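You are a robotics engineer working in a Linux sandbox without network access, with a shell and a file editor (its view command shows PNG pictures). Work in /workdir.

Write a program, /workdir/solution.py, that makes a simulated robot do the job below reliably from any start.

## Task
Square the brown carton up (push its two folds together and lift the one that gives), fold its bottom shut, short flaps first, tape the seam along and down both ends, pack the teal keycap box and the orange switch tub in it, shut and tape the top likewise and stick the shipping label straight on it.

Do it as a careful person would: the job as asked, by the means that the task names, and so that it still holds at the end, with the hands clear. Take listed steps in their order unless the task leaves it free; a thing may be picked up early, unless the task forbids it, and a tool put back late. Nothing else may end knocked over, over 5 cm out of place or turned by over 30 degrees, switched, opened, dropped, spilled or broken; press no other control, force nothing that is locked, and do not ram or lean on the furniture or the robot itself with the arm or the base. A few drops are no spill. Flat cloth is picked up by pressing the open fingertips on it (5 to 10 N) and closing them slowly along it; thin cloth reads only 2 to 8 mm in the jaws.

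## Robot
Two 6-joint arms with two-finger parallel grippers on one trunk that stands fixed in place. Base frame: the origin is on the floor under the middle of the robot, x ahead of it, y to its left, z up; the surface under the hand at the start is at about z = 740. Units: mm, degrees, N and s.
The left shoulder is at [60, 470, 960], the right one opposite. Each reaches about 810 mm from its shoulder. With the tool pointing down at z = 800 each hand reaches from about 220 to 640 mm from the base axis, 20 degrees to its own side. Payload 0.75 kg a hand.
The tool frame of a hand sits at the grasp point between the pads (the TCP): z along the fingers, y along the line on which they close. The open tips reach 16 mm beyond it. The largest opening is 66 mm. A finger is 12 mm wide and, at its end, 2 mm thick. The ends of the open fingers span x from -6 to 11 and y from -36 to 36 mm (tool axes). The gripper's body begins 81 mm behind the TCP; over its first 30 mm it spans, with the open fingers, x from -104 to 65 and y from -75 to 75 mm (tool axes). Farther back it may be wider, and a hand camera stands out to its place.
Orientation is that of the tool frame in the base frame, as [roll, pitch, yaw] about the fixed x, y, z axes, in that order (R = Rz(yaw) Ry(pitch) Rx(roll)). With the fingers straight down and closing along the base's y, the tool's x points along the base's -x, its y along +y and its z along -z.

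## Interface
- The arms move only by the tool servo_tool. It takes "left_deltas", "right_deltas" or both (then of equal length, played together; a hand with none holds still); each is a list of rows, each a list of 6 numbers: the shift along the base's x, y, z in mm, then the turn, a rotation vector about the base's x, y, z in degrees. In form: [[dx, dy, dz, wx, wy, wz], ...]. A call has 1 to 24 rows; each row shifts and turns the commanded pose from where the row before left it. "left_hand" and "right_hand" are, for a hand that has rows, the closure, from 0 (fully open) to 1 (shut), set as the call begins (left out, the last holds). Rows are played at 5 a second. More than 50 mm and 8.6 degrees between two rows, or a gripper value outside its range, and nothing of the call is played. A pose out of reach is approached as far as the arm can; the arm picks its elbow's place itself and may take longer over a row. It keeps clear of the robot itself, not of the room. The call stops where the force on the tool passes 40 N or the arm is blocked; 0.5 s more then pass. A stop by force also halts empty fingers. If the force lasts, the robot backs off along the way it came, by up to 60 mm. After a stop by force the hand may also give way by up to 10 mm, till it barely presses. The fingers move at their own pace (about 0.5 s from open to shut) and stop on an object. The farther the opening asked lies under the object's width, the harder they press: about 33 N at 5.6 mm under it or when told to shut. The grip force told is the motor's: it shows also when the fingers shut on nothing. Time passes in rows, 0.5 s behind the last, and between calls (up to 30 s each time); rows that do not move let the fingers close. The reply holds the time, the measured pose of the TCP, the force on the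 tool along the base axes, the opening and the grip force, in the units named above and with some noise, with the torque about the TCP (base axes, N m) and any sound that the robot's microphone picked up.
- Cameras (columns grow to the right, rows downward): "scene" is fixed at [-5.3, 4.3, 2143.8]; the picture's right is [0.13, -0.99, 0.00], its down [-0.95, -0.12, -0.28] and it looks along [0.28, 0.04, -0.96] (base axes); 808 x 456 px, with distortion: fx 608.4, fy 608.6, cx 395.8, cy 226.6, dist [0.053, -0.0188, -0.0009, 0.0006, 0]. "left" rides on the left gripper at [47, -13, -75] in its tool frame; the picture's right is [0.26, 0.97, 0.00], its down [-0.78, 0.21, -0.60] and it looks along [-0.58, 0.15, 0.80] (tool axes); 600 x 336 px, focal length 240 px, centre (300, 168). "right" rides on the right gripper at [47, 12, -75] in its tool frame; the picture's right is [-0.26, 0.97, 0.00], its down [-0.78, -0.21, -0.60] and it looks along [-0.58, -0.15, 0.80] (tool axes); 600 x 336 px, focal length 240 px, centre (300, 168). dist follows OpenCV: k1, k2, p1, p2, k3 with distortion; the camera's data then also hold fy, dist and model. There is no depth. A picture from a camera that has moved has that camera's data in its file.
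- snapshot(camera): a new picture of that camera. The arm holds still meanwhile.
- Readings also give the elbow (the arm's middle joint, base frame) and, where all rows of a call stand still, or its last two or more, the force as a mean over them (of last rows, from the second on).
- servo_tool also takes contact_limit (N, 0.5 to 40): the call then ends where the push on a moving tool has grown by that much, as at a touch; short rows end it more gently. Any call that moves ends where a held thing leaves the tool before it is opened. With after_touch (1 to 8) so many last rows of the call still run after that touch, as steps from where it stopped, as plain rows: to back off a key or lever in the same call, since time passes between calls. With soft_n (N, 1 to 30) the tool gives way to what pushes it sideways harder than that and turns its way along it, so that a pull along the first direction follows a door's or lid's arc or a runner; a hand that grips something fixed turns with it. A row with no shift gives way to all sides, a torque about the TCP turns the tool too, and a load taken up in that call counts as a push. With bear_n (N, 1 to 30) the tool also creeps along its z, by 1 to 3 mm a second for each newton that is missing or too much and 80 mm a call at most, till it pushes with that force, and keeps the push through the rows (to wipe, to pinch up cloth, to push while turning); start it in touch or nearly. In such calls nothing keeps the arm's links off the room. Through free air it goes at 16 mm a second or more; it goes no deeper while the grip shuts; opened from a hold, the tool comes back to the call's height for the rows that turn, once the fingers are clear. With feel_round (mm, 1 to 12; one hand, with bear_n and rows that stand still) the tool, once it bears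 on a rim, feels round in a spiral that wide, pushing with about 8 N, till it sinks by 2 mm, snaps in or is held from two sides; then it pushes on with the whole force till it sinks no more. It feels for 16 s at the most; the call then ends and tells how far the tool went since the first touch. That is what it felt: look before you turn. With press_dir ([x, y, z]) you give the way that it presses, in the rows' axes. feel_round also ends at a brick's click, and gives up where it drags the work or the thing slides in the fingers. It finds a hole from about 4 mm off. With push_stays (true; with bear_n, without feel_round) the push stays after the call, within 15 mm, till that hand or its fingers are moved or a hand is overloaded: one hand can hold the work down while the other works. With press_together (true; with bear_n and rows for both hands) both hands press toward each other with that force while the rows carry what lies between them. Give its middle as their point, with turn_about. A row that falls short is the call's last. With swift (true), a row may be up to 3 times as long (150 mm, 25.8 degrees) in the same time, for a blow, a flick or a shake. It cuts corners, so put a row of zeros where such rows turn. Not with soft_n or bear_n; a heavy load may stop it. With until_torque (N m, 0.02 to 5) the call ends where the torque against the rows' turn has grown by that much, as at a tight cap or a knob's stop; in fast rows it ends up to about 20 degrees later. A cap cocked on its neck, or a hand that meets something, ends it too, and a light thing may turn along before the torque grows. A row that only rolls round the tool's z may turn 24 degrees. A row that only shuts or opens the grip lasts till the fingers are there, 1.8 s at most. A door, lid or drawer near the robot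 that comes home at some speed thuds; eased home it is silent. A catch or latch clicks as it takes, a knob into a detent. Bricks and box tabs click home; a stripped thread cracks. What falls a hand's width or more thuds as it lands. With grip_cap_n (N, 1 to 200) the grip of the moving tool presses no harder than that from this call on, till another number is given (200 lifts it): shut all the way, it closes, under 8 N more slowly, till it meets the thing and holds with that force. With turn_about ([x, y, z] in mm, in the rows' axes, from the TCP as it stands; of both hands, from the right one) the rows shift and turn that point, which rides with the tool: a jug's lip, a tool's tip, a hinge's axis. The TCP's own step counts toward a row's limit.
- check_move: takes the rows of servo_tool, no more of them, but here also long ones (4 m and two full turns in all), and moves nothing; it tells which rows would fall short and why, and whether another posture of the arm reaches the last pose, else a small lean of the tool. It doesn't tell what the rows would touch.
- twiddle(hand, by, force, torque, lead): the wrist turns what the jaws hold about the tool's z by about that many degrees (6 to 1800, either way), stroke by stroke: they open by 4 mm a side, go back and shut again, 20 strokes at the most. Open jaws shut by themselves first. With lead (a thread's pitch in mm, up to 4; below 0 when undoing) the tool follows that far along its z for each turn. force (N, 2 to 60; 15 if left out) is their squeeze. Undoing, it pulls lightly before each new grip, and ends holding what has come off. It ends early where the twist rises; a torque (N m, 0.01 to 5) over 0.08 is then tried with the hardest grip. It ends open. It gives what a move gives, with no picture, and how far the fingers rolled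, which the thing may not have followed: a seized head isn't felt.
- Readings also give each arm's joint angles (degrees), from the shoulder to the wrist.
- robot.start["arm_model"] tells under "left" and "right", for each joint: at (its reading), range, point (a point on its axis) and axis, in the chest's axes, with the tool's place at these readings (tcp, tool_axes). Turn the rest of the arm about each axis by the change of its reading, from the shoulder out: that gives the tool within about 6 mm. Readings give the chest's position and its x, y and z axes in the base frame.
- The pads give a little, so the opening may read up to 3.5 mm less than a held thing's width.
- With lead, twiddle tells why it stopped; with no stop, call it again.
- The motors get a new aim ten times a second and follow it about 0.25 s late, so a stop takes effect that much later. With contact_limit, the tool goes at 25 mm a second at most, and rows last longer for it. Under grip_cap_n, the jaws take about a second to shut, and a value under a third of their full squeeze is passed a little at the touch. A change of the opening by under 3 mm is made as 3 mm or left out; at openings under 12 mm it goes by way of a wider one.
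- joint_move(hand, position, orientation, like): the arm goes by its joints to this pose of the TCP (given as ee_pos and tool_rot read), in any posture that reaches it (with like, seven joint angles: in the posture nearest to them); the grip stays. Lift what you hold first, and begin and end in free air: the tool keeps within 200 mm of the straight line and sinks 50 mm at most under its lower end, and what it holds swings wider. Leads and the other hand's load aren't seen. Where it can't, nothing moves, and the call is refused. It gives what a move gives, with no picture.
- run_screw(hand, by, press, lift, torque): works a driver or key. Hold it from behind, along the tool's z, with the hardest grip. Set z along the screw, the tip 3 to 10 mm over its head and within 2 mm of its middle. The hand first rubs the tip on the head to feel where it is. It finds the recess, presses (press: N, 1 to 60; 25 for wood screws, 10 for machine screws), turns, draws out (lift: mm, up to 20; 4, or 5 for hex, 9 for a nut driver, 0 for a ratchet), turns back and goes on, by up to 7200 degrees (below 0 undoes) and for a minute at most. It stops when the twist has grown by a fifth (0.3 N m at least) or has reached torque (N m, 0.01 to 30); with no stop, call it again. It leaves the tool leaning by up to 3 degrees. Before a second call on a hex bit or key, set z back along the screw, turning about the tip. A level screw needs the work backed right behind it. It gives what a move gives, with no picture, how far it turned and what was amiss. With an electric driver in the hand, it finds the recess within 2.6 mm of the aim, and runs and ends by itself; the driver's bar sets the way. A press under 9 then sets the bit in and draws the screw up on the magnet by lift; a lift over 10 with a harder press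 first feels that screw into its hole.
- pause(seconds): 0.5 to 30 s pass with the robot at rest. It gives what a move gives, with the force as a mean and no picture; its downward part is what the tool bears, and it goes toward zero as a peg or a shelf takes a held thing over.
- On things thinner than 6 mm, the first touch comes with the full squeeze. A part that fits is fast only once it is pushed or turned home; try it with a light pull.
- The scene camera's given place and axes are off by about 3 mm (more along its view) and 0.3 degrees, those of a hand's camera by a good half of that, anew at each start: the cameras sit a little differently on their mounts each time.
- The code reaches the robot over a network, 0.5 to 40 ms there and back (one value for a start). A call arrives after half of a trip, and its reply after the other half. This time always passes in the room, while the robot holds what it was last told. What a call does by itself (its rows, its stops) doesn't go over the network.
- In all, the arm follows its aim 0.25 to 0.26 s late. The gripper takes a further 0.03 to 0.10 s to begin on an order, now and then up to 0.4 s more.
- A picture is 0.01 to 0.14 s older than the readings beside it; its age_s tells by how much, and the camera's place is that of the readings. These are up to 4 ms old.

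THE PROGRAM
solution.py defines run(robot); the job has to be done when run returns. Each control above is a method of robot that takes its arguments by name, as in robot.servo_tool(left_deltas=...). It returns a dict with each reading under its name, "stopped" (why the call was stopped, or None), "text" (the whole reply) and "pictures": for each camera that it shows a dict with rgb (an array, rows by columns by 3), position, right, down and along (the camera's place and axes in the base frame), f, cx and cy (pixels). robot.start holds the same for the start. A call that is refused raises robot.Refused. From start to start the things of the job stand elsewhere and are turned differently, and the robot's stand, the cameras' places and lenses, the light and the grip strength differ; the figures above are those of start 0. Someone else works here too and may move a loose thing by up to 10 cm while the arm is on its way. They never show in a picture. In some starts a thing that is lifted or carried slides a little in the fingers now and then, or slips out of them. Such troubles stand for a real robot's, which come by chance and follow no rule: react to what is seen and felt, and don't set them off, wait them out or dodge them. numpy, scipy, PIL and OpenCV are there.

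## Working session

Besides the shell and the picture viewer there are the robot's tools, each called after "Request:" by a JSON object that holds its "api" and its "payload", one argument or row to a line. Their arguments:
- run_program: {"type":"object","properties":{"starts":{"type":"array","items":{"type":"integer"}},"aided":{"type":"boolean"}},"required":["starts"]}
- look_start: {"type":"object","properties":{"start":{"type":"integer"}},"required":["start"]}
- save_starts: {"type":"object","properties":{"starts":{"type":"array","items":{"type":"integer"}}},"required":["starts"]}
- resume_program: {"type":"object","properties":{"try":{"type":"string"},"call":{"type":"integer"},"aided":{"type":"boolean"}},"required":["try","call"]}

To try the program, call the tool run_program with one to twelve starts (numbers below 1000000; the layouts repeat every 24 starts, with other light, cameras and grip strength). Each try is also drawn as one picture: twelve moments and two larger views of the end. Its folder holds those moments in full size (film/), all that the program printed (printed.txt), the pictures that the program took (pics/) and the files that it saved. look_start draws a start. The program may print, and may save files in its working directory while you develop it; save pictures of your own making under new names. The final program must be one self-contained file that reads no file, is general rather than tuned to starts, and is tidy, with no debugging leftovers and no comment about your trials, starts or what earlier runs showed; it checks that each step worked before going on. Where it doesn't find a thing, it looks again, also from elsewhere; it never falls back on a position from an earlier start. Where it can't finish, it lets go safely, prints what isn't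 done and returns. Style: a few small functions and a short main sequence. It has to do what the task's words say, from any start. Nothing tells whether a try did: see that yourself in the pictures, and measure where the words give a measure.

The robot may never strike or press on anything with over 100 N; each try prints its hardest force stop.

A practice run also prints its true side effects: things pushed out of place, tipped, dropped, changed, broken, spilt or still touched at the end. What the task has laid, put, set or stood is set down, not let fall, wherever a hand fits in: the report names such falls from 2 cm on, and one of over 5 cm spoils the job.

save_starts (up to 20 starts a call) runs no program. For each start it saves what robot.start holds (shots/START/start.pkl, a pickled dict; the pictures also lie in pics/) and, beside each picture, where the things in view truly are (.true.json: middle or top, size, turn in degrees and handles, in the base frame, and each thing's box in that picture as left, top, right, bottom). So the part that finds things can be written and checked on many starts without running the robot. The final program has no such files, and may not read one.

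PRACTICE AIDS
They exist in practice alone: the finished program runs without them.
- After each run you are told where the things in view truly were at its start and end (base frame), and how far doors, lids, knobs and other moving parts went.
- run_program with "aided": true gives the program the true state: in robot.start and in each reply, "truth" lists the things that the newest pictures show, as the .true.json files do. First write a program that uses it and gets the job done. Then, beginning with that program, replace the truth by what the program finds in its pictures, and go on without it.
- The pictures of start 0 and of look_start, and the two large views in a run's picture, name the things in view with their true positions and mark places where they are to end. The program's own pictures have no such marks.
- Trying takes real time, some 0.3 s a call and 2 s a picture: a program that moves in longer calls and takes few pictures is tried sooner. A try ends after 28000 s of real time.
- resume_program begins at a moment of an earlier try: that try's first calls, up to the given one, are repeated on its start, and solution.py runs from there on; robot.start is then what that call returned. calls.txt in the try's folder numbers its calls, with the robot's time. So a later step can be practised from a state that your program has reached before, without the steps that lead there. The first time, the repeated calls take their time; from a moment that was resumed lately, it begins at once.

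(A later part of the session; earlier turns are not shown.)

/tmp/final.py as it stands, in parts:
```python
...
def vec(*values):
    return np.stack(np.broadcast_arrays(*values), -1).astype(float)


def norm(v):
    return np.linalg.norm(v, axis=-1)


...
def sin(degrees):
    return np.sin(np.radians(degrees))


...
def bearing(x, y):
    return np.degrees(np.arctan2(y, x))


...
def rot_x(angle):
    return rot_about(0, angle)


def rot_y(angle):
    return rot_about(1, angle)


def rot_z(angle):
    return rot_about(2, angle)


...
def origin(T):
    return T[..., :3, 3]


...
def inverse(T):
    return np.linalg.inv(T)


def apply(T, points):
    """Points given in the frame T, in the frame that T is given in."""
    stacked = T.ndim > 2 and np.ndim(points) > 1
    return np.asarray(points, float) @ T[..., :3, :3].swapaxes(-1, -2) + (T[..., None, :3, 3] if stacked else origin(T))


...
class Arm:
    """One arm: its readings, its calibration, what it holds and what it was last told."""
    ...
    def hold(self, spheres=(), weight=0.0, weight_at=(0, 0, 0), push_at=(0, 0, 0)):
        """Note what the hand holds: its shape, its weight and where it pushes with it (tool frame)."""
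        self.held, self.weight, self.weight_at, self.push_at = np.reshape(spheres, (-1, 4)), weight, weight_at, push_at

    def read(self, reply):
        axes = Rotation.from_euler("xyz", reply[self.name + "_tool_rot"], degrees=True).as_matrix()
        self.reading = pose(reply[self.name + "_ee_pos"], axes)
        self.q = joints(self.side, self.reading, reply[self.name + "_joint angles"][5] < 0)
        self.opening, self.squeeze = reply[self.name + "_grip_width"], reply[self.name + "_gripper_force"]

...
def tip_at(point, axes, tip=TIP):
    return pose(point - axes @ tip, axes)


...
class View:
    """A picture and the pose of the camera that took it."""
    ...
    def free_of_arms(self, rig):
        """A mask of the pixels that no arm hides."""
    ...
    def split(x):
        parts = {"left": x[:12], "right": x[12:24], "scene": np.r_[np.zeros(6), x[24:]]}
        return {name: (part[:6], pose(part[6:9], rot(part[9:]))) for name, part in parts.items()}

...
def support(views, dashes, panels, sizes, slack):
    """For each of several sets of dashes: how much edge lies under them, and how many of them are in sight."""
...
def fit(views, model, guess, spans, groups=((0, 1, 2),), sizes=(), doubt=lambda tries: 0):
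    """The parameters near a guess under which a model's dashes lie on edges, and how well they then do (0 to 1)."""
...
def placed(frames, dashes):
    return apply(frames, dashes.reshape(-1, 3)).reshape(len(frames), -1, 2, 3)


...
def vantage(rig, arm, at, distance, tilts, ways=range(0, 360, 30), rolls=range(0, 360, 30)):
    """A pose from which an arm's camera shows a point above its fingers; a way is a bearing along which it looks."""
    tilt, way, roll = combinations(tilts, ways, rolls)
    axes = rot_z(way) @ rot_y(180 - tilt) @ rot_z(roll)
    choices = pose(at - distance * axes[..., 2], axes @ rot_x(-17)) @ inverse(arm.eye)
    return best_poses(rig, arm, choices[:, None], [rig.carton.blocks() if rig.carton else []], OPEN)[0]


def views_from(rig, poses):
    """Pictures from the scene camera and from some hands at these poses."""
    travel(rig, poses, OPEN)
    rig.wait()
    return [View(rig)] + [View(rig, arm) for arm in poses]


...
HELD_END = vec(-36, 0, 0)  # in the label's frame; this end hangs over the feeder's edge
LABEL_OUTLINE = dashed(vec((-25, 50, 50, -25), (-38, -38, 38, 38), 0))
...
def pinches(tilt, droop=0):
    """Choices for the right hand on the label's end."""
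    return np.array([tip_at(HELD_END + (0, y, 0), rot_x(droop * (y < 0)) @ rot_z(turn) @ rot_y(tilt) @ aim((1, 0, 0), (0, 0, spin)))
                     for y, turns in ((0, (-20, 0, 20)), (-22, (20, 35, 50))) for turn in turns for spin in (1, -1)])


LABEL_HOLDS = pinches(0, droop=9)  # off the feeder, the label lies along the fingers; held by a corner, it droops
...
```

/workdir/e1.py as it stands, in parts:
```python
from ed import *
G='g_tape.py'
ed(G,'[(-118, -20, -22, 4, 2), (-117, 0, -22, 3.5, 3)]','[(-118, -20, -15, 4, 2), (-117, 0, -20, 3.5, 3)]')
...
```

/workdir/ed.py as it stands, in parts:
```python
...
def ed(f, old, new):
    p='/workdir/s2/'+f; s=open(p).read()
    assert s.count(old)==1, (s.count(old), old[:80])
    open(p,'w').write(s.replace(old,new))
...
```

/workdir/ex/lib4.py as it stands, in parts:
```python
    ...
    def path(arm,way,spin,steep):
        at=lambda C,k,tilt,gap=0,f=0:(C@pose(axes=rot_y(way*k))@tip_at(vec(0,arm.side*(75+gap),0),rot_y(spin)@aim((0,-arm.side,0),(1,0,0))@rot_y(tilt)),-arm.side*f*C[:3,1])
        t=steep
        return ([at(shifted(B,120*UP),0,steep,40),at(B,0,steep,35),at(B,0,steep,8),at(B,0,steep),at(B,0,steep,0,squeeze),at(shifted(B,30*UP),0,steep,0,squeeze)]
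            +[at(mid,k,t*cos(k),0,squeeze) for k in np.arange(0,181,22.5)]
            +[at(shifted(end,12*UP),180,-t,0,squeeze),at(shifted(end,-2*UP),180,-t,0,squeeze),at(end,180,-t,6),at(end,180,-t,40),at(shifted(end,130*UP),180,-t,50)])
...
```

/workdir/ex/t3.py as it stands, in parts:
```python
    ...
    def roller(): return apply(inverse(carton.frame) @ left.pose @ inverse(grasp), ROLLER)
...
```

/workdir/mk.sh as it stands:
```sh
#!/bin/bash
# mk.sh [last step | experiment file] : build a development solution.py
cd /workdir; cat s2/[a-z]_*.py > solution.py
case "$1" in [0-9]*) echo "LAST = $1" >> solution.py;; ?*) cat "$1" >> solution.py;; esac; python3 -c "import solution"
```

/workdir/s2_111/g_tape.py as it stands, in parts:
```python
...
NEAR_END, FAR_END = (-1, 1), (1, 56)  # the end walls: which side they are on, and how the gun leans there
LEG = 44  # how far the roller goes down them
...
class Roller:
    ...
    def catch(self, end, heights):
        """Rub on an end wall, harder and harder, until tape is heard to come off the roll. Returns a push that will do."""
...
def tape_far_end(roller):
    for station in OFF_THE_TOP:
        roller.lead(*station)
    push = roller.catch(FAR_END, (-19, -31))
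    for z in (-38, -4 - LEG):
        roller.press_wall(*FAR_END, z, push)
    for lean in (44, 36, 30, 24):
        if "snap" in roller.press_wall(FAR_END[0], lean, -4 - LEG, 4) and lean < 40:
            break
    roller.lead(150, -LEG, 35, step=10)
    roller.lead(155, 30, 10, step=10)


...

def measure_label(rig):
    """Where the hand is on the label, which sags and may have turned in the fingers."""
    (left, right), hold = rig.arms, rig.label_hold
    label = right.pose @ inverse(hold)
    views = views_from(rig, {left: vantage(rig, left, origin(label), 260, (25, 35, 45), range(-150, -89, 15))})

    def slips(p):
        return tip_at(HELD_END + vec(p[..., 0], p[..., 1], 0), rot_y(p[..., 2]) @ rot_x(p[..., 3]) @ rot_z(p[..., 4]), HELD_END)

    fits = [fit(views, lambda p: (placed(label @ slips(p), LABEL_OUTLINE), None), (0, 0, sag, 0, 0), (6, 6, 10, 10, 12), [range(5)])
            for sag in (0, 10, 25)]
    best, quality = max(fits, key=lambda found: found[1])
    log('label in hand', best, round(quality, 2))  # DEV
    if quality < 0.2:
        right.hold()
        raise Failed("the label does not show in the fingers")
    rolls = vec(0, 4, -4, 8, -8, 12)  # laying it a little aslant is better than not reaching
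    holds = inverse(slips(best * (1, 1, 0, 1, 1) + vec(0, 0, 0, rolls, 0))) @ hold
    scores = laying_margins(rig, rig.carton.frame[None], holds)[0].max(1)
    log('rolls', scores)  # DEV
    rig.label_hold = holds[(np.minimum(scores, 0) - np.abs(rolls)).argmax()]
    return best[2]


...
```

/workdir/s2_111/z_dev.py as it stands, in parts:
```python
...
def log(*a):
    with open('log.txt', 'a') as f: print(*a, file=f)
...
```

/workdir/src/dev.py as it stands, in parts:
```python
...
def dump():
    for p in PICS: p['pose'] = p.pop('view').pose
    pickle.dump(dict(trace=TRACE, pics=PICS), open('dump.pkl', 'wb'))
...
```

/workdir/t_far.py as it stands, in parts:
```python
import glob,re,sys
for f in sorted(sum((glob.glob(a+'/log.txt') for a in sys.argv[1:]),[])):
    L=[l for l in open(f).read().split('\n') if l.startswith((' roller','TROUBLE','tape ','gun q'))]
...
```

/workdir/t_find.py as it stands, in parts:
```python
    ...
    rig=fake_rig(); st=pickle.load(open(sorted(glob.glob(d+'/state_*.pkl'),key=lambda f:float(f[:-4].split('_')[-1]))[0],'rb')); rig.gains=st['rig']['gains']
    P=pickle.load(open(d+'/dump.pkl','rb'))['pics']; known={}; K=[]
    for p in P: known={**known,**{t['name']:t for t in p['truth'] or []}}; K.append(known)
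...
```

```bash
cd /workdir; cat g_.py h_.py | head -60; sed -n '/^def fit(/,/^def find/p' s2/e_see.py | head -75; grep -n "def vantage" -A16 s2/*.py; grep -n "def views_from" -A10 s2/*.py
```

```text
import sys; sys.argv=['x']
exec(open('dry.py').read().split("if __name__")[0])
def rig_of(s):
    fake=Fake(); rig=fake.rig=Rig(fake); rig.__dict__.update(pickle.load(open('/workdir/lay/%d.pkl'%s,'rb')))
    rig.furniture=rig.furniture[:4]+[block(pose(shoulder(arm.side)), (-55, -55, -130), (55, 55, 45)) for arm in rig.arms]
    for n in (FLAT,KEYCAPS,TUB): rig.places.pop(n,None)
    return rig
if __name__=='__main__':
  for s in (4,3,6):
    rig=rig_of(s); print('start',s,'edge',rig.edge, 'label',origin(rig.places[LABEL]).round())
    for far in (60,68):
      ST=np.array([gun_pose(*at) for at in ((-135, -46, -4), (-95,-46,-4),(-98, 28, -4), (40, 12, 8), (130, 0, far), (130, -50, far), (100,-50,far), (150, -50, 35))])
      sites=level(*combinations(np.arange(max(rig.edge+90,300),440,15),range(-60,200,20),range(25,91,5)))
      L=[margins(rig,rig.left,sites[:,None]@raised(ST,top)@GUN_GRASP,held=in_tool(GUN_GRASP,GUN_SHAPE),opening=22) for top in (UPRIGHT,UPSIDE_DOWN)]
      ok=np.minimum(*L)>-5; S=sites[ok]
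      R=[margins(rig,rig.right,S[:,None,None]@np.stack([raised(holding_poses(), top + up) for up in (0, 60)], 1),opening=OPEN).max(1) for top in (UPRIGHT,UPSIDE_DOWN)]
      gap=footprint_gaps(rig,S,109,79)
      sc=np.min([L[0][ok],L[1][ok],*R,gap-10],0)
      for yaw in range(25,91,5):
        m=np.abs(yaw_of(S)-yaw)<1
        if m.any(): i=np.where(m)[0][sc[m].argmax()]; print(' far',far,'yaw',yaw,origin(S[i])[:2],[round(v[i]) for v in (L[0][ok],L[1][ok],*R,gap)], 'n>8',(sc[m]>8).sum())
from g_ import *
np.set_printoptions(precision=0,suppress=True,linewidth=200)
for top in (UPRIGHT,UPSIDE_DOWN):
  for site in ((392,35,48),(368,65,44)):
    F=raised(level(*site),top); print(top,site)
    for at in ((-165,70,-6),(-140,70,-4),(-140,20,-4),(-130,-50,-4),(-121,-50,-14),(-98,26,-4),(-75,9,0),(-25,10,9),(40,10,10),(85,10,11),(112,12,42),(126,4,56),(121,-52,66),(121,-52,24),(150,-50,35),(160,90,10)):
        print('  ',at,joints(1,F@gun_pose(*at)@GUN_GRASP))
    break
print(RISEN)
def fit(views, model, guess, spans, groups=((0, 1, 2),), sizes=(), doubt=lambda tries: 0):
    """The parameters near a guess under which a model's dashes lie on edges, and how well they then do (0 to 1)."""
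    best, chance = np.array(guess, float), np.random.default_rng(0)
    for share, slack in ((1, 6), (.4, 4), (.2, 2), (.08, 1), (.04, 1)):
        for group in map(list, groups):
            tries = np.tile(best, (4 if share == 1 and len(group) > 1 else 1, 60 if len(group) == 1 else 300, 1))
            tries[:, 1:, group] += np.take(spans, group) * share * chance.uniform(-1, 1, tries[:, 1:, group].shape)
            total, seen = np.concatenate([support(views, *model(some), sizes, slack) for some in tries], 1)
            tries = np.concatenate(tries)
            winner = (total - doubt(tries)).argmax()
            best = tries[winner]
    return best, total[winner] / (seen[winner] + 10)


def dashed(*lines, length=12):
    """Lines through corners, cut into dashes."""
    runs = [np.linspace(a, b, max(2, round(norm(np.subtract(b, a)) / length) + 1)) for line in lines for a, b in zip(line, line[1:])]
    return np.concatenate([np.stack([run[:-1], run[1:]], 1) for run in runs])


def placed(frames, dashes):
    return apply(frames, dashes.reshape(-1, 3)).reshape(len(frames), -1, 2, 3)


def rectangle(x0, x1, y0, y1, z):
    return vec((x0, x1, x1, x0, x0), (y0, y0, y1, y1, y0), z)


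def circle(x, y, z, radius):
    angles = np.linspace(0, 360, max(13, radius // 2))
    return vec(x + radius * cos(angles), y + radius * sin(angles), z)


# ---------------------------------------------------------------- finding the things on the table

WOOD = vec(.70, .61, .47)
COLOURS = {"wood": ((33, .25, .5), (43, .38, .9)), "brown": ((27, .38, .4), (37, .52, .69)),
           "orange": ((17, .58, .5), (29.5, 1, 2)), "teal": ((150, .18, .2), (197, 1, 2)),
           "blue": ((198, .25, .2), (240, 1, 2)), "white": ((0, 0, .62), (360, .19, 2))}

# A thing has coloured patches (the first is mainly of the first colour), further edges, marks that tell its ends apart,
# and boxes that enclose it.
Thing = collections.namedtuple("Thing", "colours patches lines marks boxes")
FLAT, KEYCAPS, TUB, GUN, LABEL = "flat carton", "keycap box", "switch tub", "tape gun", "label"
THINGS = {
    FLAT: Thing(["brown"], [rectangle(-181, 181, -120, 120, 9)], [[(-181, y, 9), (181, y, 9)] for y in (-46, 46)],
                [[(x, y, 9), (x, 2.6 * y, 9)] for x in (-32, -28) for y in (-46, 46)], [((-181, -120, 0), (181, 120, 10))]),
    KEYCAPS: Thing(["teal", "white"], [rectangle(-65, 65, -25, 25, 32)], [rectangle(-65, 65, -25, 25, 0)], [],
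                   [((-65, -25, 0), (65, 25, 32))]),
    TUB: Thing(["orange"], [circle(0, 0, 62, 27)], [], [], [((-25, -25, 0), (25, 25, 62))]),
    GUN: Thing(["blue"], [rectangle(-153, -22, -29, -8, 46), circle(35, 8, 55, 37)],
               [circle(35, 8, 55, 54), circle(142, -51, 55, 12)], [],
               [((-153, -32, 0), (0, -5, 46)), ((-20, -46, 0), (90, 63, 58)), ((90, -63, 0), (154, 20, 58))]),
    LABEL: Thing(["white"], [rectangle(-50, 50, -38, 38, 75)], [], [rectangle(-26, 92, -60, 60, 75)],
                 [((-26, -60, 0), (92, 60, 75)), ((-50, -38, 72), (-26, 38, 75))])}

# A gun that has fallen may stand on its roll or show its underside. Its place is then that of the handle.
GUN_UNDERSIDE = [vec((-37.5, -37.5, 70.5, 148.5, 142, 101, -37.5), (-32.5, 24.5, 24.5, -46.5, -57, -45.5, -32.5), -1),
                 vec((-45, -153, -153, -45), (-29, -29, -8, -8), 12), circle(35, 8, 5, 54)[2:12], circle(35, 8, 4, 37)[2:8]]
ON_EDGE, EDGEWISE = "upended tape gun", pose((94, -29, 49), rot_y(-21) @ rot_x(-90))
OVERTURNED, TURNED_OVER = "overturned tape gun", pose((96, -18.5, 56), rot_x(180))
THINGS[ON_EDGE] = Thing(["blue"], [rectangle(-52, 52, -17, 17, 44)],
                        [apply(EDGEWISE, circle(35, 8, z, radius)) for z, radius in ((5, 54), (55, 54), (55, 37))], [],
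                        [((-60, -17, 0), (50, 17, 60)), ((55, -30, 0), (230, 30, 150))])
THINGS[OVERTURNED] = Thing(["blue"], [rectangle(-57, 57, -10.5, 10.5, 44)], [apply(TURNED_OVER, line) for line in GUN_UNDERSIDE],
                           [], [apply(TURNED_OVER, np.array(box)) for box in THINGS[GUN].boxes])

# The keycap box and the tub may fall on their sides.
TOPPLED_KEYCAPS, TOPPLED_TUB = "toppled keycap box", "toppled switch tub"
THINGS[TOPPLED_KEYCAPS] = Thing(["teal"], [rectangle(-65, 65, -16, 16, 50)], [rectangle(-65, 65, -16, 16, 0)], [],
                                [((-65, -16, 0), (65, 16, 50))])
THINGS[TOPPLED_TUB] = Thing(["orange", "white"], [rectangle(19, 31, -25, 25, 34), rectangle(-31, 19, -25, 25, 34)],
                            [apply(pose((x, 0, 26), rot_y(-90)), circle(0, 0, 0, 26)[[9, 10, 11, 0, 1, 2, 3]]) for x in (-31, 19, 31)], [],
                            [((-31, -27, 0), (31, 27, 54))])
WAYS_TO_LIE = {GUN: (GUN, ON_EDGE, OVERTURNED), KEYCAPS: (KEYCAPS, TOPPLED_KEYCAPS), TUB: (TUB, TOPPLED_TUB)}
s2/e_see.py:226:def vantage(rig, arm, at, distance, tilts, ways=range(0, 360, 30), rolls=range(0, 360, 30)):
s2/e_see.py-227-    """A pose from which an arm's camera shows a point above its fingers; a way is a bearing along which it looks."""
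s2/e_see.py-228-    tilt, way, roll = combinations(tilts, ways, rolls)
s2/e_see.py-229-    axes = rot_z(way) @ rot_y(180 - tilt) @ rot_z(roll)
s2/e_see.py-230-    choices = pose(at - distance * axes[..., 2], axes @ rot_x(-17)) @ inverse(arm.eye)
s2/e_see.py-231-    return best_poses(rig, arm, choices[:, None], [rig.carton.blocks() if rig.carton else []], OPEN)[0]
s2/e_see.py-232-
s2/e_see.py-233-
s2/e_see.py-234-def views_from(rig, poses):
s2/e_see.py-235-    """Pictures from the scene camera and from some hands at these poses."""
s2/e_see.py-236-    travel(rig, poses, OPEN)
s2/e_see.py-237-    rig.wait()
s2/e_see.py-238-    return [View(rig)] + [View(rig, arm) for arm in poses]
s2/e_see.py-239-
s2/e_see.py-240-
s2/e_see.py-241-def overviews(rig):
s2/e_see.py-242-    """Pictures of all of the table that the arms reach, one after another."""
s2/e_see.py:234:def views_from(rig, poses):
s2/e_see.py-235-    """Pictures from the scene camera and from some hands at these poses."""
s2/e_see.py-236-    travel(rig, poses, OPEN)
s2/e_see.py-237-    rig.wait()
s2/e_see.py-238-    return [View(rig)] + [View(rig, arm) for arm in poses]
s2/e_see.py-239-
s2/e_see.py-240-
s2/e_see.py-241-def overviews(rig):
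s2/e_see.py-242-    """Pictures of all of the table that the arms reach, one after another."""
s2/e_see.py-243-    for arm, x, y in ((rig.left, 470, 520), (rig.right, 430, -290), (rig.left, 470, 230), (rig.right, 450, -50)):
s2/e_see.py-244-        yield views_from(rig, {arm: vantage(rig, arm, vec(x, y, TABLE), 390, (0, 15, 30))})
```

```bash
cd /workdir; sed -n '/^def edges/,/^def fit/p;/^def support/,/^def fit/p' s2/e_see.py | head -60; cat > t_lab.py <<'EOF'
import sys,glob,re,pickle,os
sys.argv=['x']
src=''.join(open(f).read() for f in sorted(glob.glob('/workdir/s2/[a-h]_*.py')))
exec(re.sub(r'.*# DEV\n','',src))
np.set_printoptions(precision=1,suppress=True,linewidth=200)
class R: pass
def load(d):
    L=open(d+'/log.txt').read()
    m=re.findall(r'^label in hand \[(.*?)\]',L,re.M); e=re.findall(r'^label \[(.*?)\] (\S+)',L,re.M)
    if len(m)!=1 or not e: return None
    P=[p for p in pickle.load(open(d+'/dump.pkl','rb'))['pics'] if p['where'].startswith('measure_label')]
    return dict(d=d,P=P,fit=np.array(m[0].split(),float),end=np.array(e[0][0].split(),float),skew=float(e[0][1]),rolls='rolls' in L)
if __name__=='__main__':
    C=[c for c in map(load,sorted(glob.glob('/workdir/runs/10[4569]_*')+glob.glob('/workdir/runs/11[04]_*'))) if c] if 0 else None
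    C=[]
    for d in sorted(glob.glob('/workdir/runs/10[4569]_*')+glob.glob('/workdir/runs/11[04]_*')):
        if os.path.exists(d+'/dump.pkl') and os.path.exists(d+'/log.txt'):
            c=load(d)
            if c: C.append(c)
    pickle.dump(C,open('/tmp/lab.pkl','wb')); print(len(C))
    X=np.array([c['fit'] for c in C]); s=np.array([c['skew'] for c in C]); ex=np.array([c['end'][0] for c in C])
    print('skew',s.mean(),s.std())
    for cols in ([4],[0],[2],[0,4],[2,4],[0,1,2,4]):
        A=np.c_[np.ones(len(s)),X[:,cols]]; k=np.linalg.lstsq(A,s,rcond=None)[0]; print(cols,np.round(k,2).tolist(),round((s-A@k).std(),2))
EOF
python3 t_lab.py
```

```text
def edges(view):
    """For each direction in the picture, how clearly an edge runs that way at each pixel (0 to 127)."""
    lab = cv2.cvtColor(cv2.GaussianBlur(view.rgb.astype(np.float32) / 255, (0, 0), 0.8), cv2.COLOR_RGB2Lab)
    dx, dy = cv2.Sobel(lab, -1, 1, 0), cv2.Sobel(lab, -1, 0, 1)
    found = []
    for angle in np.arange(DIRECTIONS) * 180 / DIRECTIONS:
        line = np.zeros((9, 9), np.float32)
        for along in np.arange(-4, 4.1, 0.5):
            line[round(4 + along * sin(angle)), round(4 + along * cos(angle))] += 1 / 17
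        across = cv2.filter2D(cv2.addWeighted(dy, cos(angle), dx, -sin(angle), 0), -1, line)
        found.append(np.sqrt(cv2.transform(across * across, np.ones((1, 3)))))
    grain, free = float(np.median([layer[::3, ::3] for layer in found])), cv2.erode(view.free, np.ones((3, 3), np.uint8))
    clear = (np.maximum(layer - found[i - DIRECTIONS // 2], 0) for i, layer in enumerate(found))
    return np.array([np.int8(127 * layer / (layer + 2 * grain + 3) * free + 0.5) for layer in clear])


def widened(view, pixels):
    """The view's edges, spread over some pixels, less what is usual in their neighbourhood."""
    if 0 not in view.cache:
        view.cache[0] = edges(view)
    if pixels not in view.cache:
        disc = cv2.getStructuringElement(cv2.MORPH_ELLIPSE, (pixels // 2 * 2 + 1,) * 2)
        wide = (cv2.GaussianBlur(cv2.dilate(np.float32(layer), disc), (0, 0), pixels / 2) for layer in view.cache[0])
        view.cache[pixels] = np.array([np.int8(np.rint(layer - cv2.blur(layer, (20 + 4 * pixels,) * 2)) * view.free) for layer in wide])
    return view.cache[pixels]


def behind(points, eye, panels, sizes):
    """Which points the panels hide from an eye; a panel spans y and z of its frame."""
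    hidden = np.zeros(points.shape[:-1], bool)
    for frames, (width, height) in zip(inverse(panels).swapaxes(0, 1), sizes):
        p, e = apply(frames, points), apply(frames, eye)[:, None]
        met = p + (e - p) * (p[..., :1] / (p[..., :1] - e[..., :1] + 1e-9))
        hidden |= ((p[..., 0] * e[..., 0] < 0) & (np.abs(p[..., 0]) > 2) & (np.abs(met[..., 1]) < width / 2)
                   & (np.abs(met[..., 2] - height / 2) < abs(height) / 2))
    return hidden


def support(views, dashes, panels, sizes, slack):
def support(views, dashes, panels, sizes, slack):
    """For each of several sets of dashes: how much edge lies under them, and how many of them are in sight."""
    """For each of several sets of dashes: how much edge lies under them, and how many of them are in sight."""
    total, seen, middles = np.zeros(len(dashes)), np.zeros(len(dashes)), dashes.mean(2)
    total, seen, middles = np.zeros(len(dashes)), np.zeros(len(dashes)), dashes.mean(2)
    for view in views:
    for view in views:
        reach = norm(middles[0].mean(0) - origin(view.pose))
        reach = norm(middles[0].mean(0) - origin(view.pose))
        maps = widened(view, max(1, round(slack * view.focal[0] / reach)))
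        maps = widened(view, max(1, round(slack * view.focal[0] / reach)))
        a, b = np.moveaxis(view.project(dashes), 2, 0)
        a, b = np.moveaxis(view.project(dashes), 2, 0)
        x, y = np.moveaxis(np.rint((a + b) / 2).astype(int), -1, 0)
        x, y = np.moveaxis(np.rint((a + b) / 2).astype(int), -1, 0)
        weight = np.minimum(norm(b - a) / 8, 1) * (x >= 0) * (y >= 0) * (x < maps.shape[2]) * (y < maps.shape[1])
        weight = np.minimum(norm(b - a) / 8, 1) * (x >= 0) * (y >= 0) * (x < maps.shape[2]) * (y < maps.shape[1])
        if len(sizes):
        if len(sizes):
            few = slice(None if len(dashes) < 100 else 1)
            few = slice(None if len(dashes) < 100 else 1)
56
skew -0.6982142857142859 1.5343089500102751
[4] [-0.48, -0.22] 1.43
[0] [-0.39, 0.21] 1.39
[2] [-2.44, 0.32] 1.19
[0, 4] [-0.35, 0.16, -0.12] 1.37
[2, 4] [-2.37, 0.31, -0.02] 1.19
[0, 1, 2, 4] [-2.08, -0.06, 0.21, 0.29, -0.08] 1.09
```

```bash
cd /workdir; cat > t_lab2.py <<'EOF'
from t_lab import *
import multiprocessing as mp
def views_of(c):
    P=c['P']; rig=R(); rig.arms=[]
    for name,side in (('left',1),('right',-1)):
        a=Arm.__new__(Arm); a.name,a.side,a.q,a.offsets,a.opening=name,side,P[-1]['q'][name],np.zeros(6),P[-1]['opening'][name]; a.aim=a.q; a.hold(); rig.arms.append(a)
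    V=[]
    for p in P:
        v=View.__new__(View); v.name=p['cam']; v.arm={'left':rig.arms[0],'right':rig.arms[1]}.get(p['cam']); v.rgb=cv2.imdecode(p['rgb'],1)
        v.pose,v.focal,v.centre,v.dist,v.cache=p['pose'],p['focal'],p['centre'],p['dist'],{}; v.free=v.free_of_arms(rig); V.append(v)
    return V,rig.arms[1].pose
def slips(p): return tip_at(HELD_END + vec(p[..., 0], p[..., 1], p[...,5]), rot_y(p[..., 2]) @ rot_x(p[..., 3]) @ rot_z(p[..., 4]), HELD_END)
def one(c):
    V,T=views_of(c); f=np.r_[c['fit'],0]
    H=np.r_[LABEL_HOLDS,pinches(0)]
    tot,seen=support(V,placed(T@inverse(H)@slips(f),LABEL_OUTLINE),None,(),1); k=(tot/(seen+10)).argmax(); label=T@inverse(H[k])
    out={}
    for name,vs,groups in (('5',V,[range(5)]),('6',V,[range(6)]),('6L',V[1:],[range(6)])):
        fits=[fit(vs,lambda p:(placed(label@slips(p),LABEL_OUTLINE),None),(0,0,sag,0,0,0),(6,6,10,10,12,8),groups) for sag in (0,10,25)]
        b,q=max(fits,key=lambda x:x[1])
        def cost(p): return -support(vs,placed(label@slips(p)[None],LABEL_OUTLINE),None,(),1)[0][0]
        out[name]=np.r_[b,q]
    eye=apply(inverse(label),origin(V[1].pose))
    return c['d'][14:],k,c['fit'],c['skew'],c['end'],out,eye
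if __name__=='__main__':
    C=pickle.load(open('/tmp/lab.pkl','rb'))
    with mp.Pool(2) as p: res=p.map(one,C)
    pickle.dump(res,open('/tmp/lab2.pkl','wb'))
    for d,k,f,s,e,o,eye in res: print(d[:3],d[9:].ljust(3),'h%2d'%(k%12),'y%3d'%e[1],'true %4.1f'%(s+f[4]),'old %4.1f'%f[4],'| 6:',o['6'][:6],'eye',int(bearing(*eye[:2])),int(np.degrees(np.arcsin(eye[2]/norm(eye)))))
    t=np.array([s+f[4] for d,k,f,s,e,o,eye in res])
    for n in ('5','6','6L'): x=np.array([o[n][4] for d,k,f,s,e,o,eye in res]); print(n,(t-x).mean().round(2),(t-x).std().round(2))
    print('none',t.mean(),t.std())
EOF
time python3 t_lab2.py
```

```text
104 24  h 3 y 26 true -1.1 old  0.9 | 6: [-1.8 -3.7  6.9 -2.  -0.2  3.6] eye 126 57
104 26  h 3 y 23 true -0.8 old -0.9 | 6: [-0.7 -3.   8.2  0.2  0.2  1.8] eye 100 64
104 27  h 9 y 26 true  4.0 old  3.1 | 6: [ -1.8   3.2  12.  -10.6   1.7   2.7] eye 102 63
104 29  h 8 y 27 true -0.9 old  1.0 | 6: [  0.5   0.1   7.  -12.    0.8   3. ] eye 116 59
104 37  h 1 y 25 true -3.3 old -2.5 | 6: [-0.2 -2.2  6.3 -0.3 -4.   2. ] eye 123 58
104 41  h 8 y 31 true  2.8 old  3.3 | 6: [ 0.8  2.7 10.7 -9.9  2.5  4.4] eye 126 61
104 43  h 3 y 28 true  1.4 old  3.1 | 6: [-3.6 -1.8  5.5  0.5  1.9  3.6] eye 99 64
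104 44  h 3 y 25 true -1.7 old  1.4 | 6: [ 0.4 -2.1  7.4 -1.3  0.7  0.9] eye 99 64
104 45  h 8 y 27 true  1.1 old  0.5 | 6: [-6.7  1.   0.4 -6.5  2.  -2.2] eye 147 58
104 46  h 8 y 29 true  2.9 old  3.9 | 6: [-0.8  4.2  5.4 -9.8  3.8  0.8] eye 129 60
105 49  h 1 y 27 true -4.3 old -2.5 | 6: [-0.  -0.9  5.5 -1.  -3.5  0.3] eye 130 65
105 52  h 8 y 23 true -0.8 old  2.3 | 6: [-1.9  2.8  7.7 -9.  -0.1  4.5] eye 126 59
105 54  h 8 y-27 true  1.3 old  0.6 | 6: [ 0.3  3.7 11.1 -9.1 -1.5  5.3] eye 127 55
105 55  h10 y-24 true  2.8 old -0.8 | 6: [  1.2  -1.6   5.1 -10.7   1.3  -3.7] eye 107 58
105 56  h10 y-27 true  1.1 old  2.1 | 6: [ -2.7  -2.4   1.7 -11.5   2.2  -2.4] eye 108 58
105 57  h10 y-28 true  2.5 old  1.1 | 6: [ -4.1   0.4   7.7 -12.9   0.7  -4.4] eye 108 58
105 58  h10 y-23 true  4.7 old  3.5 | 6: [  3.4   2.   15.1 -15.8  -1.3   1.5] eye 107 59
105 59  h 8 y 23 true  3.6 old  3.0 | 6: [-4.8 -0.4  2.6 -8.9  3.  -0.8] eye 126 59
105 60  h 8 y 28 true  1.9 old  2.1 | 6: [ -4.8  -2.9   0.  -11.3   2.7  -4.3] eye 125 57
106 72  h 6 y-24 true  1.3 old  3.0 | 6: [-5.5 -4.2 -1.2 -3.1  3.  -2.4] eye 94 69
106 73  h 1 y 25 true -3.6 old -2.9 | 6: [ 4.4 -0.  12.6 -1.  -3.1  6.9] eye 148 59
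106 74  h 1 y 29 true -4.2 old -2.6 | 6: [-0.6 -3.7  4.7 -1.1 -1.9 -5.1] eye 127 56
106 75  h10 y 26 true  2.0 old  4.3 | 6: [-4.6 -1.9  1.7 -0.9  3.8  1.8] eye 128 58
106 76  h 3 y 24 true -0.6 old -0.7 | 6: [ 0.7  1.6  9.8 -0.3 -1.3  3.4] eye 124 56
106 77  h 8 y 30 true  2.1 old -0.0 | 6: [ 4.8  0.8 11.9 -2.1  0.1  5.5] eye 127 56
106 85  h 1 y 28 true -3.1 old -1.7 | 6: [ 3.   2.1 11.5 -0.8 -4.5  5.8] eye 126 61
106 89  h 8 y 26 true  3.9 old  3.4 | 6: [-1.3  1.3  8.5 -5.3  3.1  2. ] eye 127 57
106 90  h11 y 29 true  1.3 old  4.3 | 6: [-1.6  0.6  7.8  0.5  3.1  2.4] eye 148 61
106 93  h 8 y 39 true -0.9 old  0.9 | 6: [-2.4  1.6  7.4 -4.8  0.5  2.9] eye 145 58
106 94  h 8 y-24 true  2.7 old  5.8 | 6: [-5.6  0.7  3.3 -0.1  4.3  4.4] eye 126 58
109 100 h 3 y 24 true -2.0 old -0.4 | 6: [ 2.8  1.6 10.6 -1.9 -2.7  3.8] eye 124 57
109 101 h 8 y-24 true -0.6 old  2.6 | 6: [-4.2 -2.1  5.2 -1.3  1.5  5.3] eye 127 56
109 102 h 8 y-24 true  2.1 old  2.3 | 6: [-2.9 -2.1  4.3 -1.6  2.1  0. ] eye 126 56
109 103 h 3 y 23 true -1.2 old  0.8 | 6: [-0.  -2.2  2.9 -0.   0.9  1.5] eye 124 57
109 104 h 3 y 26 true -0.8 old  1.3 | 6: [-1.2 -1.4  4.8  0.2  0.7  0.1] eye 127 58
109 105 h 3 y 21 true -2.8 old -5.4 | 6: [-4.1  4.9  8.7  0.3 -0.1  6.9] eye 125 57
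109 106 h10 y-23 true  1.1 old  2.2 | 6: [-4.2 -0.6  5.4 -1.4  1.8  4.2] eye 126 59
109 107 h 8 y 24 true  2.6 old  3.0 | 6: [-3.  -0.2  3.5 -1.5  2.9  1.3] eye 127 59
109 96  h 3 y 29 true -1.8 old -0.8 | 6: [-3.5 -4.6  9.6 -0.1 -0.2  4.6] eye 97 66
109 97  h 1 y 23 true -5.4 old -3.8 | 6: [-0.4  0.7  9.4  0.2 -4.5  7. ] eye 148 59
109 98  h 1 y 24 true -1.9 old -3.3 | 6: [-4.1  0.8  5.3 -1.7 -3.6 -1.1] eye 125 57
109 99  h10 y-27 true  1.5 old  1.1 | 6: [-2.6  2.4  7.6 -1.1  0.8  3.4] eye 127 58
110 108 h 8 y 25 true  0.9 old  3.1 | 6: [-6.4 -2.2  2.2 -3.5  4.3 -1.6] eye 127 57
110 109 h 1 y 27 true -4.0 old -1.4 | 6: [-4.8 -1.8  4.4 -1.  -1.9  3.2] eye 126 58
110 110 h 6 y-22 true  0.8 old  1.2 | 6: [-4.5 -3.7  2.8 -3.4  2.9 -4.2] eye 94 67
110 111 h 3 y 26 true  0.2 old  0.8 | 6: [-2.7 -4.6  5.6 -0.3  0.7  1.4] eye 97 65
110 113 h 8 y 27 true  3.2 old  4.0 | 6: [-1.4  0.9  6.9 -3.7  3.3  2.2] eye 129 58
110 114 h11 y 30 true  2.9 old  3.6 | 6: [-2.7 -1.3  2.2 -1.8  3.7 -1.7] eye 148 61
110 115 h 3 y 26 true -0.6 old -1.7 | 6: [ 5.1 -0.1 15.7 -2.5 -2.4  6.5] eye 127 58
110 116 h 3 y 27 true -0.8 old -0.1 | 6: [ 1.4 -0.8 12.3 -1.  -1.9  7.5] eye 99 65
110 117 h 8 y 24 true  0.8 old  3.2 | 6: [-6.8 -1.1 -1.7  0.4  4.2 -6.2] eye 147 58
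110 118 h 8 y 27 true  3.4 old  5.0 | 6: [-1.2  0.9  6.9 -2.5  3.6  5.4] eye 127 59
110 119 h 6 y-26 true  3.2 old  3.7 | 6: [-4.8 -2.3 -1.2 -1.5  4.6 -3. ] eye 127 59
114 120 h 3 y 28 true -1.4 old -1.8 | 6: [ 3.  -0.7 14.  -1.7 -1.6  9. ] eye 127 56
114 125 h 8 y 32 true -1.0 old -3.4 | 6: [-2.7  0.9  5.5 -1.1 -1.2  4.3] eye 126 56
114 129 h 3 y 25 true  0.1 old  0.9 | 6: [-2.9  1.3  3.3 -0.7  1.  -1.4] eye 126 56
5 -0.62 1.67
6 -0.39 1.65
6L 0.82 1.76
none 0.29642857142857143 2.4085387008452632
real	0m12.064s
user	0m22.747s
sys	0m0.710s
```

```bash
cd /workdir; cat > t_lab3.py <<'EOF'
from t_lab2 import *
TURN=np.repeat([-20,0,20,20,35,50],2)
def two(c):
    V,T=views_of(c); f=np.r_[c['fit'],0]
    H=np.r_[LABEL_HOLDS,pinches(0)]
    tot,seen=support(V,placed(T@inverse(H)@slips(f),LABEL_OUTLINE),None,(),1); k=(tot/(seen+10)).argmax()%12
    t0=3*sin(2*TURN[k])-.5; label=T@inverse(LABEL_HOLDS[k])@slips(np.array([0,0,0,0,t0,0.]))
    out={'prior':np.r_[0,0,0,0,t0,0,0,0]}
    for name,sig,lam in (('a',(4,4,6,4,3,4),0),('b',(4,4,6,4,3,4),.15),('c',(4,4,6,4,3,4),.4),('d',(4,4,6,4,2,4),.4),('e',(5,5,5,3,3,5),.8),('f',(8,8,4,3,4,8),.4),('g',(8,8,4,3,4,8),1)):
        doubt=lambda p:lam*np.log1p(((p-(0,0,6,0,0,0))/sig)**2).sum(-1)
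        fits=[fit(V,lambda p:(placed(label@slips(p),LABEL_OUTLINE),None),(0,0,sag,0,0,0),(6,6,10,10,12,6),[range(6)],doubt=doubt) for sag in (0,10,25)]
        tot,seen=support(V,placed(label@slips(np.array([b for b,q in fits])),LABEL_OUTLINE),None,(),1)
        i=(tot-doubt(np.array([b for b,q in fits]))).argmax(); b,q=fits[i]
        out[name]=np.r_[b+(0,0,0,0,t0,0),q,tot[i]]
    return c['d'][14:],k,c['fit'],c['skew'],out
if __name__=='__main__':
    C=pickle.load(open('/tmp/lab.pkl','rb'))
    with mp.Pool(2) as p: res=p.map(two,C)
    t=np.array([s+f[4] for d,k,f,s,o in res])
    for n in res[0][-1]:
        X=np.array([o[n] for d,k,f,s,o in res]); x=X[:,4]; e=t-x; print(n,e.mean().round(2),e.std().round(2),e.min().round(1),e.max().round(1),'mean',X.mean(0),'std',X.std(0),'minq',X[:,6].min().round(2))
EOF
time python3 t_lab3.py
```

```text
prior -0.56 1.35 -3.3 2.2 mean [0.  0.  0.  0.  0.9 0.  0.  0. ] std [0.  0.  0.  0.  1.8 0.  0.  0. ] minq 0.0
a -0.77 1.4 -3.0 2.8 mean [-1.6 -0.6  6.1 -1.4  1.1  1.9  0.4 13.1] std [3.3 2.1 3.9 1.8 2.7 2.7 0.  2.3] minq 0.35
b -0.81 1.19 -3.5 2.0 mean [-1.7 -0.7  5.7 -1.1  1.1  1.3  0.4 13.1] std [1.7 1.7 1.9 1.1 2.2 1.6 0.  2.3] minq 0.35
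c -0.6 1.15 -3.2 1.7 mean [-1.4 -0.7  5.9 -1.   0.9  1.   0.4 13. ] std [1.2 1.5 1.3 0.9 2.2 1.1 0.  2.2] minq 0.35
d -0.6 1.2 -3.2 2.0 mean [-1.4 -0.7  5.9 -0.9  0.9  1.1  0.4 13. ] std [1.4 1.6 1.5 0.8 2.  1.2 0.  2.2] minq 0.35
e -0.64 1.11 -3.3 1.7 mean [-1.3 -0.8  5.9 -0.4  0.9  1.   0.4 12.9] std [1.3 1.5 1.  0.4 2.1 1.1 0.  2.3] minq 0.34
f -0.86 1.1 -3.3 2.4 mean [-1.8 -0.7  5.7 -0.5  1.2  1.6  0.4 13. ] std [1.8 1.7 1.2 0.7 2.1 1.4 0.  2.3] minq 0.35
g -0.79 1.04 -3.3 1.1 mean [-1.5 -0.8  6.  -0.3  1.1  1.3  0.4 13. ] std [1.5 1.6 0.7 0.4 2.1 1.4 0.  2.3] minq 0.34
real	0m21.631s
user	0m41.797s
sys	0m0.669s
```

```bash
cd /workdir; cat > /tmp/e.py <<'EOF'
import sys; sys.path.insert(0,'/workdir')
from ed import *
ed('g_tape.py', 'push = roller.catch(FAR_END, (-19, -31))', 'push = roller.catch(FAR_END, (-19, -31, -2 - LEG))')
s=open('/workdir/s2/g_tape.py').read()
a=s.index('def measure_label(rig):'); b=s.index("    log('label in hand'")
s=s[:a]+'''def label_slips(p):
    """The label in its own frame after it has slid (x, y), sagged, rolled and turned in the fingers, and risen."""
    return tip_at(HELD_END + p[..., [0, 1, 5]], rot_y(p[..., 2]) @ rot_x(p[..., 3]) @ rot_z(p[..., 4]), HELD_END)


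def fit_label(hand_pose, hold, views):
    """How the label has slipped in the fingers, and how well that fits the views.

    A little sag is usual, and so is a twist after a slantwise pinch. The views have to show it clearly if it is more."""
    label, usual = hand_pose @ inverse(hold), vec(0, 0, 6, 0, 3 * sin(2 * bearing(*hold[:2, 2])) - 1, 0)

    def doubt(p):
        return 0.6 * np.log1p(((p - usual) / (5, 5, 5, 3, 3, 5)) ** 2).sum(-1)

    fits = [fit(views, lambda p: (placed(label @ label_slips(p), LABEL_OUTLINE), None), usual + (0, 0, sag, 0, turn, 0),
                (6, 6, 10, 10, 12, 6), [range(6)], doubt=doubt) for sag, turn in ((0, 0), (0, -10), (0, 10), (15, 0))]
    return max(fits, key=lambda found: 33 * found[1] - doubt(found[0]))


def measure_label(rig):
    """Note where the hand is on the label. Returns how far the label sags."""
    (left, right), hold = rig.arms, rig.label_hold
    views = views_from(rig, {left: vantage(rig, left, origin(right.pose @ inverse(hold)), 260, (25, 35, 45), range(-150, -89, 15))})
    best, quality = fit_label(right.pose, hold, views)
'''+s[b:]
s=s.replace("inverse(slips(best * (1, 1, 0, 1, 1) + vec(0, 0, 0, rolls, 0))) @ hold","inverse(label_slips(best * (1, 1, 0, 1, 1, 0) + vec(0, 0, 0, rolls, 0, 0))) @ hold")
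open('/workdir/s2/g_tape.py','w').write(s)
EOF
python3 /tmp/e.py; cat > t_lab4.py <<'EOF'
from t_lab2 import *
def two(c):
    V,T=views_of(c); f=np.r_[c['fit'][:5],0]
    H=np.r_[LABEL_HOLDS,pinches(0)]
    tot,seen=support(V,placed(T@inverse(H)@slips(f),LABEL_OUTLINE),None,(),1); k=(tot/(seen+10)).argmax()%12
    out=[]
    for slip in ((0,0,0,0,0,0),(0,0,0,0,6,0),(0,0,0,0,-6,0),(0,0,0,0,15,0),(0,0,0,0,-15,0),(6,-5,-10,0,0,0)):
        h=LABEL_HOLDS[k]; S=slips(np.array(slip,float))
        b,q=fit_label(T@inverse(h)@S@h,h,V); out.append((c['skew']+f[4]-(b[4]+slip[4]),q))
    return out
if __name__=='__main__':
    C=pickle.load(open('/tmp/lab.pkl','rb'))
    with mp.Pool(2) as p: res=np.array(p.map(two,C))
    e=res[...,0]; print('mean',e.mean(0),'std',e.std(0),'min',e.min(0),'max',e.max(0),'q',100*res[...,1].min(0))
EOF
time python3 t_lab4.py; grep -n "def fit\b\|fit = \|fit(" dry.py | head
```

```text
mean [-0.5 -2.2  0.7 -1.6 -0.2 -1.1] std [1.  1.1 1.4 1.2 1.3 1.2] min [-2.8 -6.3 -2.1 -5.  -3.9 -3.4] max [1.9 0.3 4.3 0.6 2.7 0.9] q [34.5 34.3 33.7 34.6 34.1 33.8]
49:def fit(v,m,g,*a): return np.array(g,float)*0,1
real	0m23.086s
user	0m44.646s
sys	0m0.613s
```

```bash
cd /workdir; sed -i 's/^def fit(v,m,g,\*a): return np.array(g,float)\*0,1/def fit(v,m,g,*a,**k): return np.array(g,float)*0,1/' dry.py; ./mk.sh; (timeout 280 python3 dry.py 5 18 2>&1 | grep "label\|calls\|rolls\|Error\|TROUBLE\|CRASH" | cut -c1-160) & (timeout 280 python3 dry.py 10 23 2>&1 | grep "label\|calls\|rolls\|Error\|TROUBLE\|CRASH" | cut -c1-160); wait; python3 fin.py; python3 -c "import solution"; diff final_113.py solution.py
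```

```text
    site labelling_scores:2354 [362. 140.] 40 margins [10] score 8 here 4
    label in hand [0. 0. 0. 0. 0. 0.] 1
    rolls [  4.   13.9  -9.   14.1 -21.9  14.3]
    label [  0.  26. -77.] 0.0
    calls 482 MB 192 cpu 24 take_label/r/label:-71
    site labelling_scores:2354 [386.  65.] 48 margins [11] score 10 here 4
    site labelling_scores:2354 [386.  65.] 48 margins [11] score 10 here 10
    label in hand [0. 0. 0. 0. 0. 0.] 1
    rolls [10.9  9.   5.4  8.1  3.5  9.5]
    label [  0.  26. -77.] 0.0
    calls 458 MB 192 cpu 25 take_label/r/label:-71
    site labelling_scores:2354 [344.  95.] 40 margins [13] score 9 here 4
    label in hand [0. 0. 0. 0. 0. 0.] 1
    rolls [  4.   14.   -9.   14.1 -21.9  14.3]
    label [  0.  26. -77.] 0.0
    calls 447 MB 152 cpu 25 take_label/r/label:-66
    site labelling_scores:2354 [358. 170.] 56 margins [6] score 2 here -37
    site labelling_scores:2354 [358. 170.] 56 margins [6] score 6 here 6
    label in hand [0. 0. 0. 0. 0. 0.] 1
    rolls [  8.2  14.2   0.5   0.4  -9.4 -12.9]
    label [  0.  26. -77.] 0.0
    calls 466 MB 165 cpu 24 take_label/r/label:-70
unused [] twice ['room', 'joints', 'place', 'pose', 'panels', 'touch']
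undefined set()
2483 lines; longest 140 over 140: 0
2136c2136
<     push = roller.catch(FAR_END, (-19, -31))
---
>     push = roller.catch(FAR_END, (-19, -31, -2 - LEG))
2355,2359c2355,2364
< def measure_label(rig):
<     """Where the hand is on the label, which sags and may have turned in the fingers."""
<     (left, right), hold = rig.arms, rig.label_hold
<     label = right.pose @ inverse(hold)
<     views = views_from(rig, {left: vantage(rig, left, origin(label), 260, (25, 35, 45), range(-150, -89, 15))})
---
> def label_slips(p):
>     """The label in its own frame after it has slid (x, y), sagged, rolled and turned in the fingers, and risen."""
>     return tip_at(HELD_END + p[..., [0, 1, 5]], rot_y(p[..., 2]) @ rot_x(p[..., 3]) @ rot_z(p[..., 4]), HELD_END)
> 
> 
> def fit_label(hand_pose, hold, views):
>     """How the label has slipped in the fingers, and how well that fits the views.
> 
>     A little sag is usual, and so is a twist after a slantwise pinch. The views have to show it clearly if it is more."""
>     label, usual = hand_pose @ inverse(hold), vec(0, 0, 6, 0, 3 * sin(2 * bearing(*hold[:2, 2])) - 1, 0)
2361,2362c2366,2367
<     def slips(p):
<         return tip_at(HELD_END + vec(p[..., 0], p[..., 1], 0), rot_y(p[..., 2]) @ rot_x(p[..., 3]) @ rot_z(p[..., 4]), HELD_END)
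---
>     def doubt(p):
>         return 0.6 * np.log1p(((p - usual) / (5, 5, 5, 3, 3, 5)) ** 2).sum(-1)
2364,2366c2369,2378
<     fits = [fit(views, lambda p: (placed(label @ slips(p), LABEL_OUTLINE), None), (0, 0, sag, 0, 0), (6, 6, 10, 10, 12), [range(5)])
<             for sag in (0, 10, 25)]
<     best, quality = max(fits, key=lambda found: found[1])
---
>     fits = [fit(views, lambda p: (placed(label @ label_slips(p), LABEL_OUTLINE), None), usual + (0, 0, sag, 0, turn, 0),
>                 (6, 6, 10, 10, 12, 6), [range(6)], doubt=doubt) for sag, turn in ((0, 0), (0, -10), (0, 10), (15, 0))]
>     return max(fits, key=lambda found: 33 * found[1] - doubt(found[0]))
> 
> 
> def measure_label(rig):
>     """Note where the hand is on the label. Returns how far the label sags."""
>     (left, right), hold = rig.arms, rig.label_hold
>     views = views_from(rig, {left: vantage(rig, left, origin(right.pose @ inverse(hold)), 260, (25, 35, 45), range(-150, -89, 15))})
>     best, quality = fit_label(right.pose, hold, views)
2371c2383
<     holds = inverse(slips(best * (1, 1, 0, 1, 1) + vec(0, 0, 0, rolls, 0))) @ hold
---
>     holds = inverse(label_slips(best * (1, 1, 0, 1, 1, 0) + vec(0, 0, 0, rolls, 0, 0))) @ hold
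```

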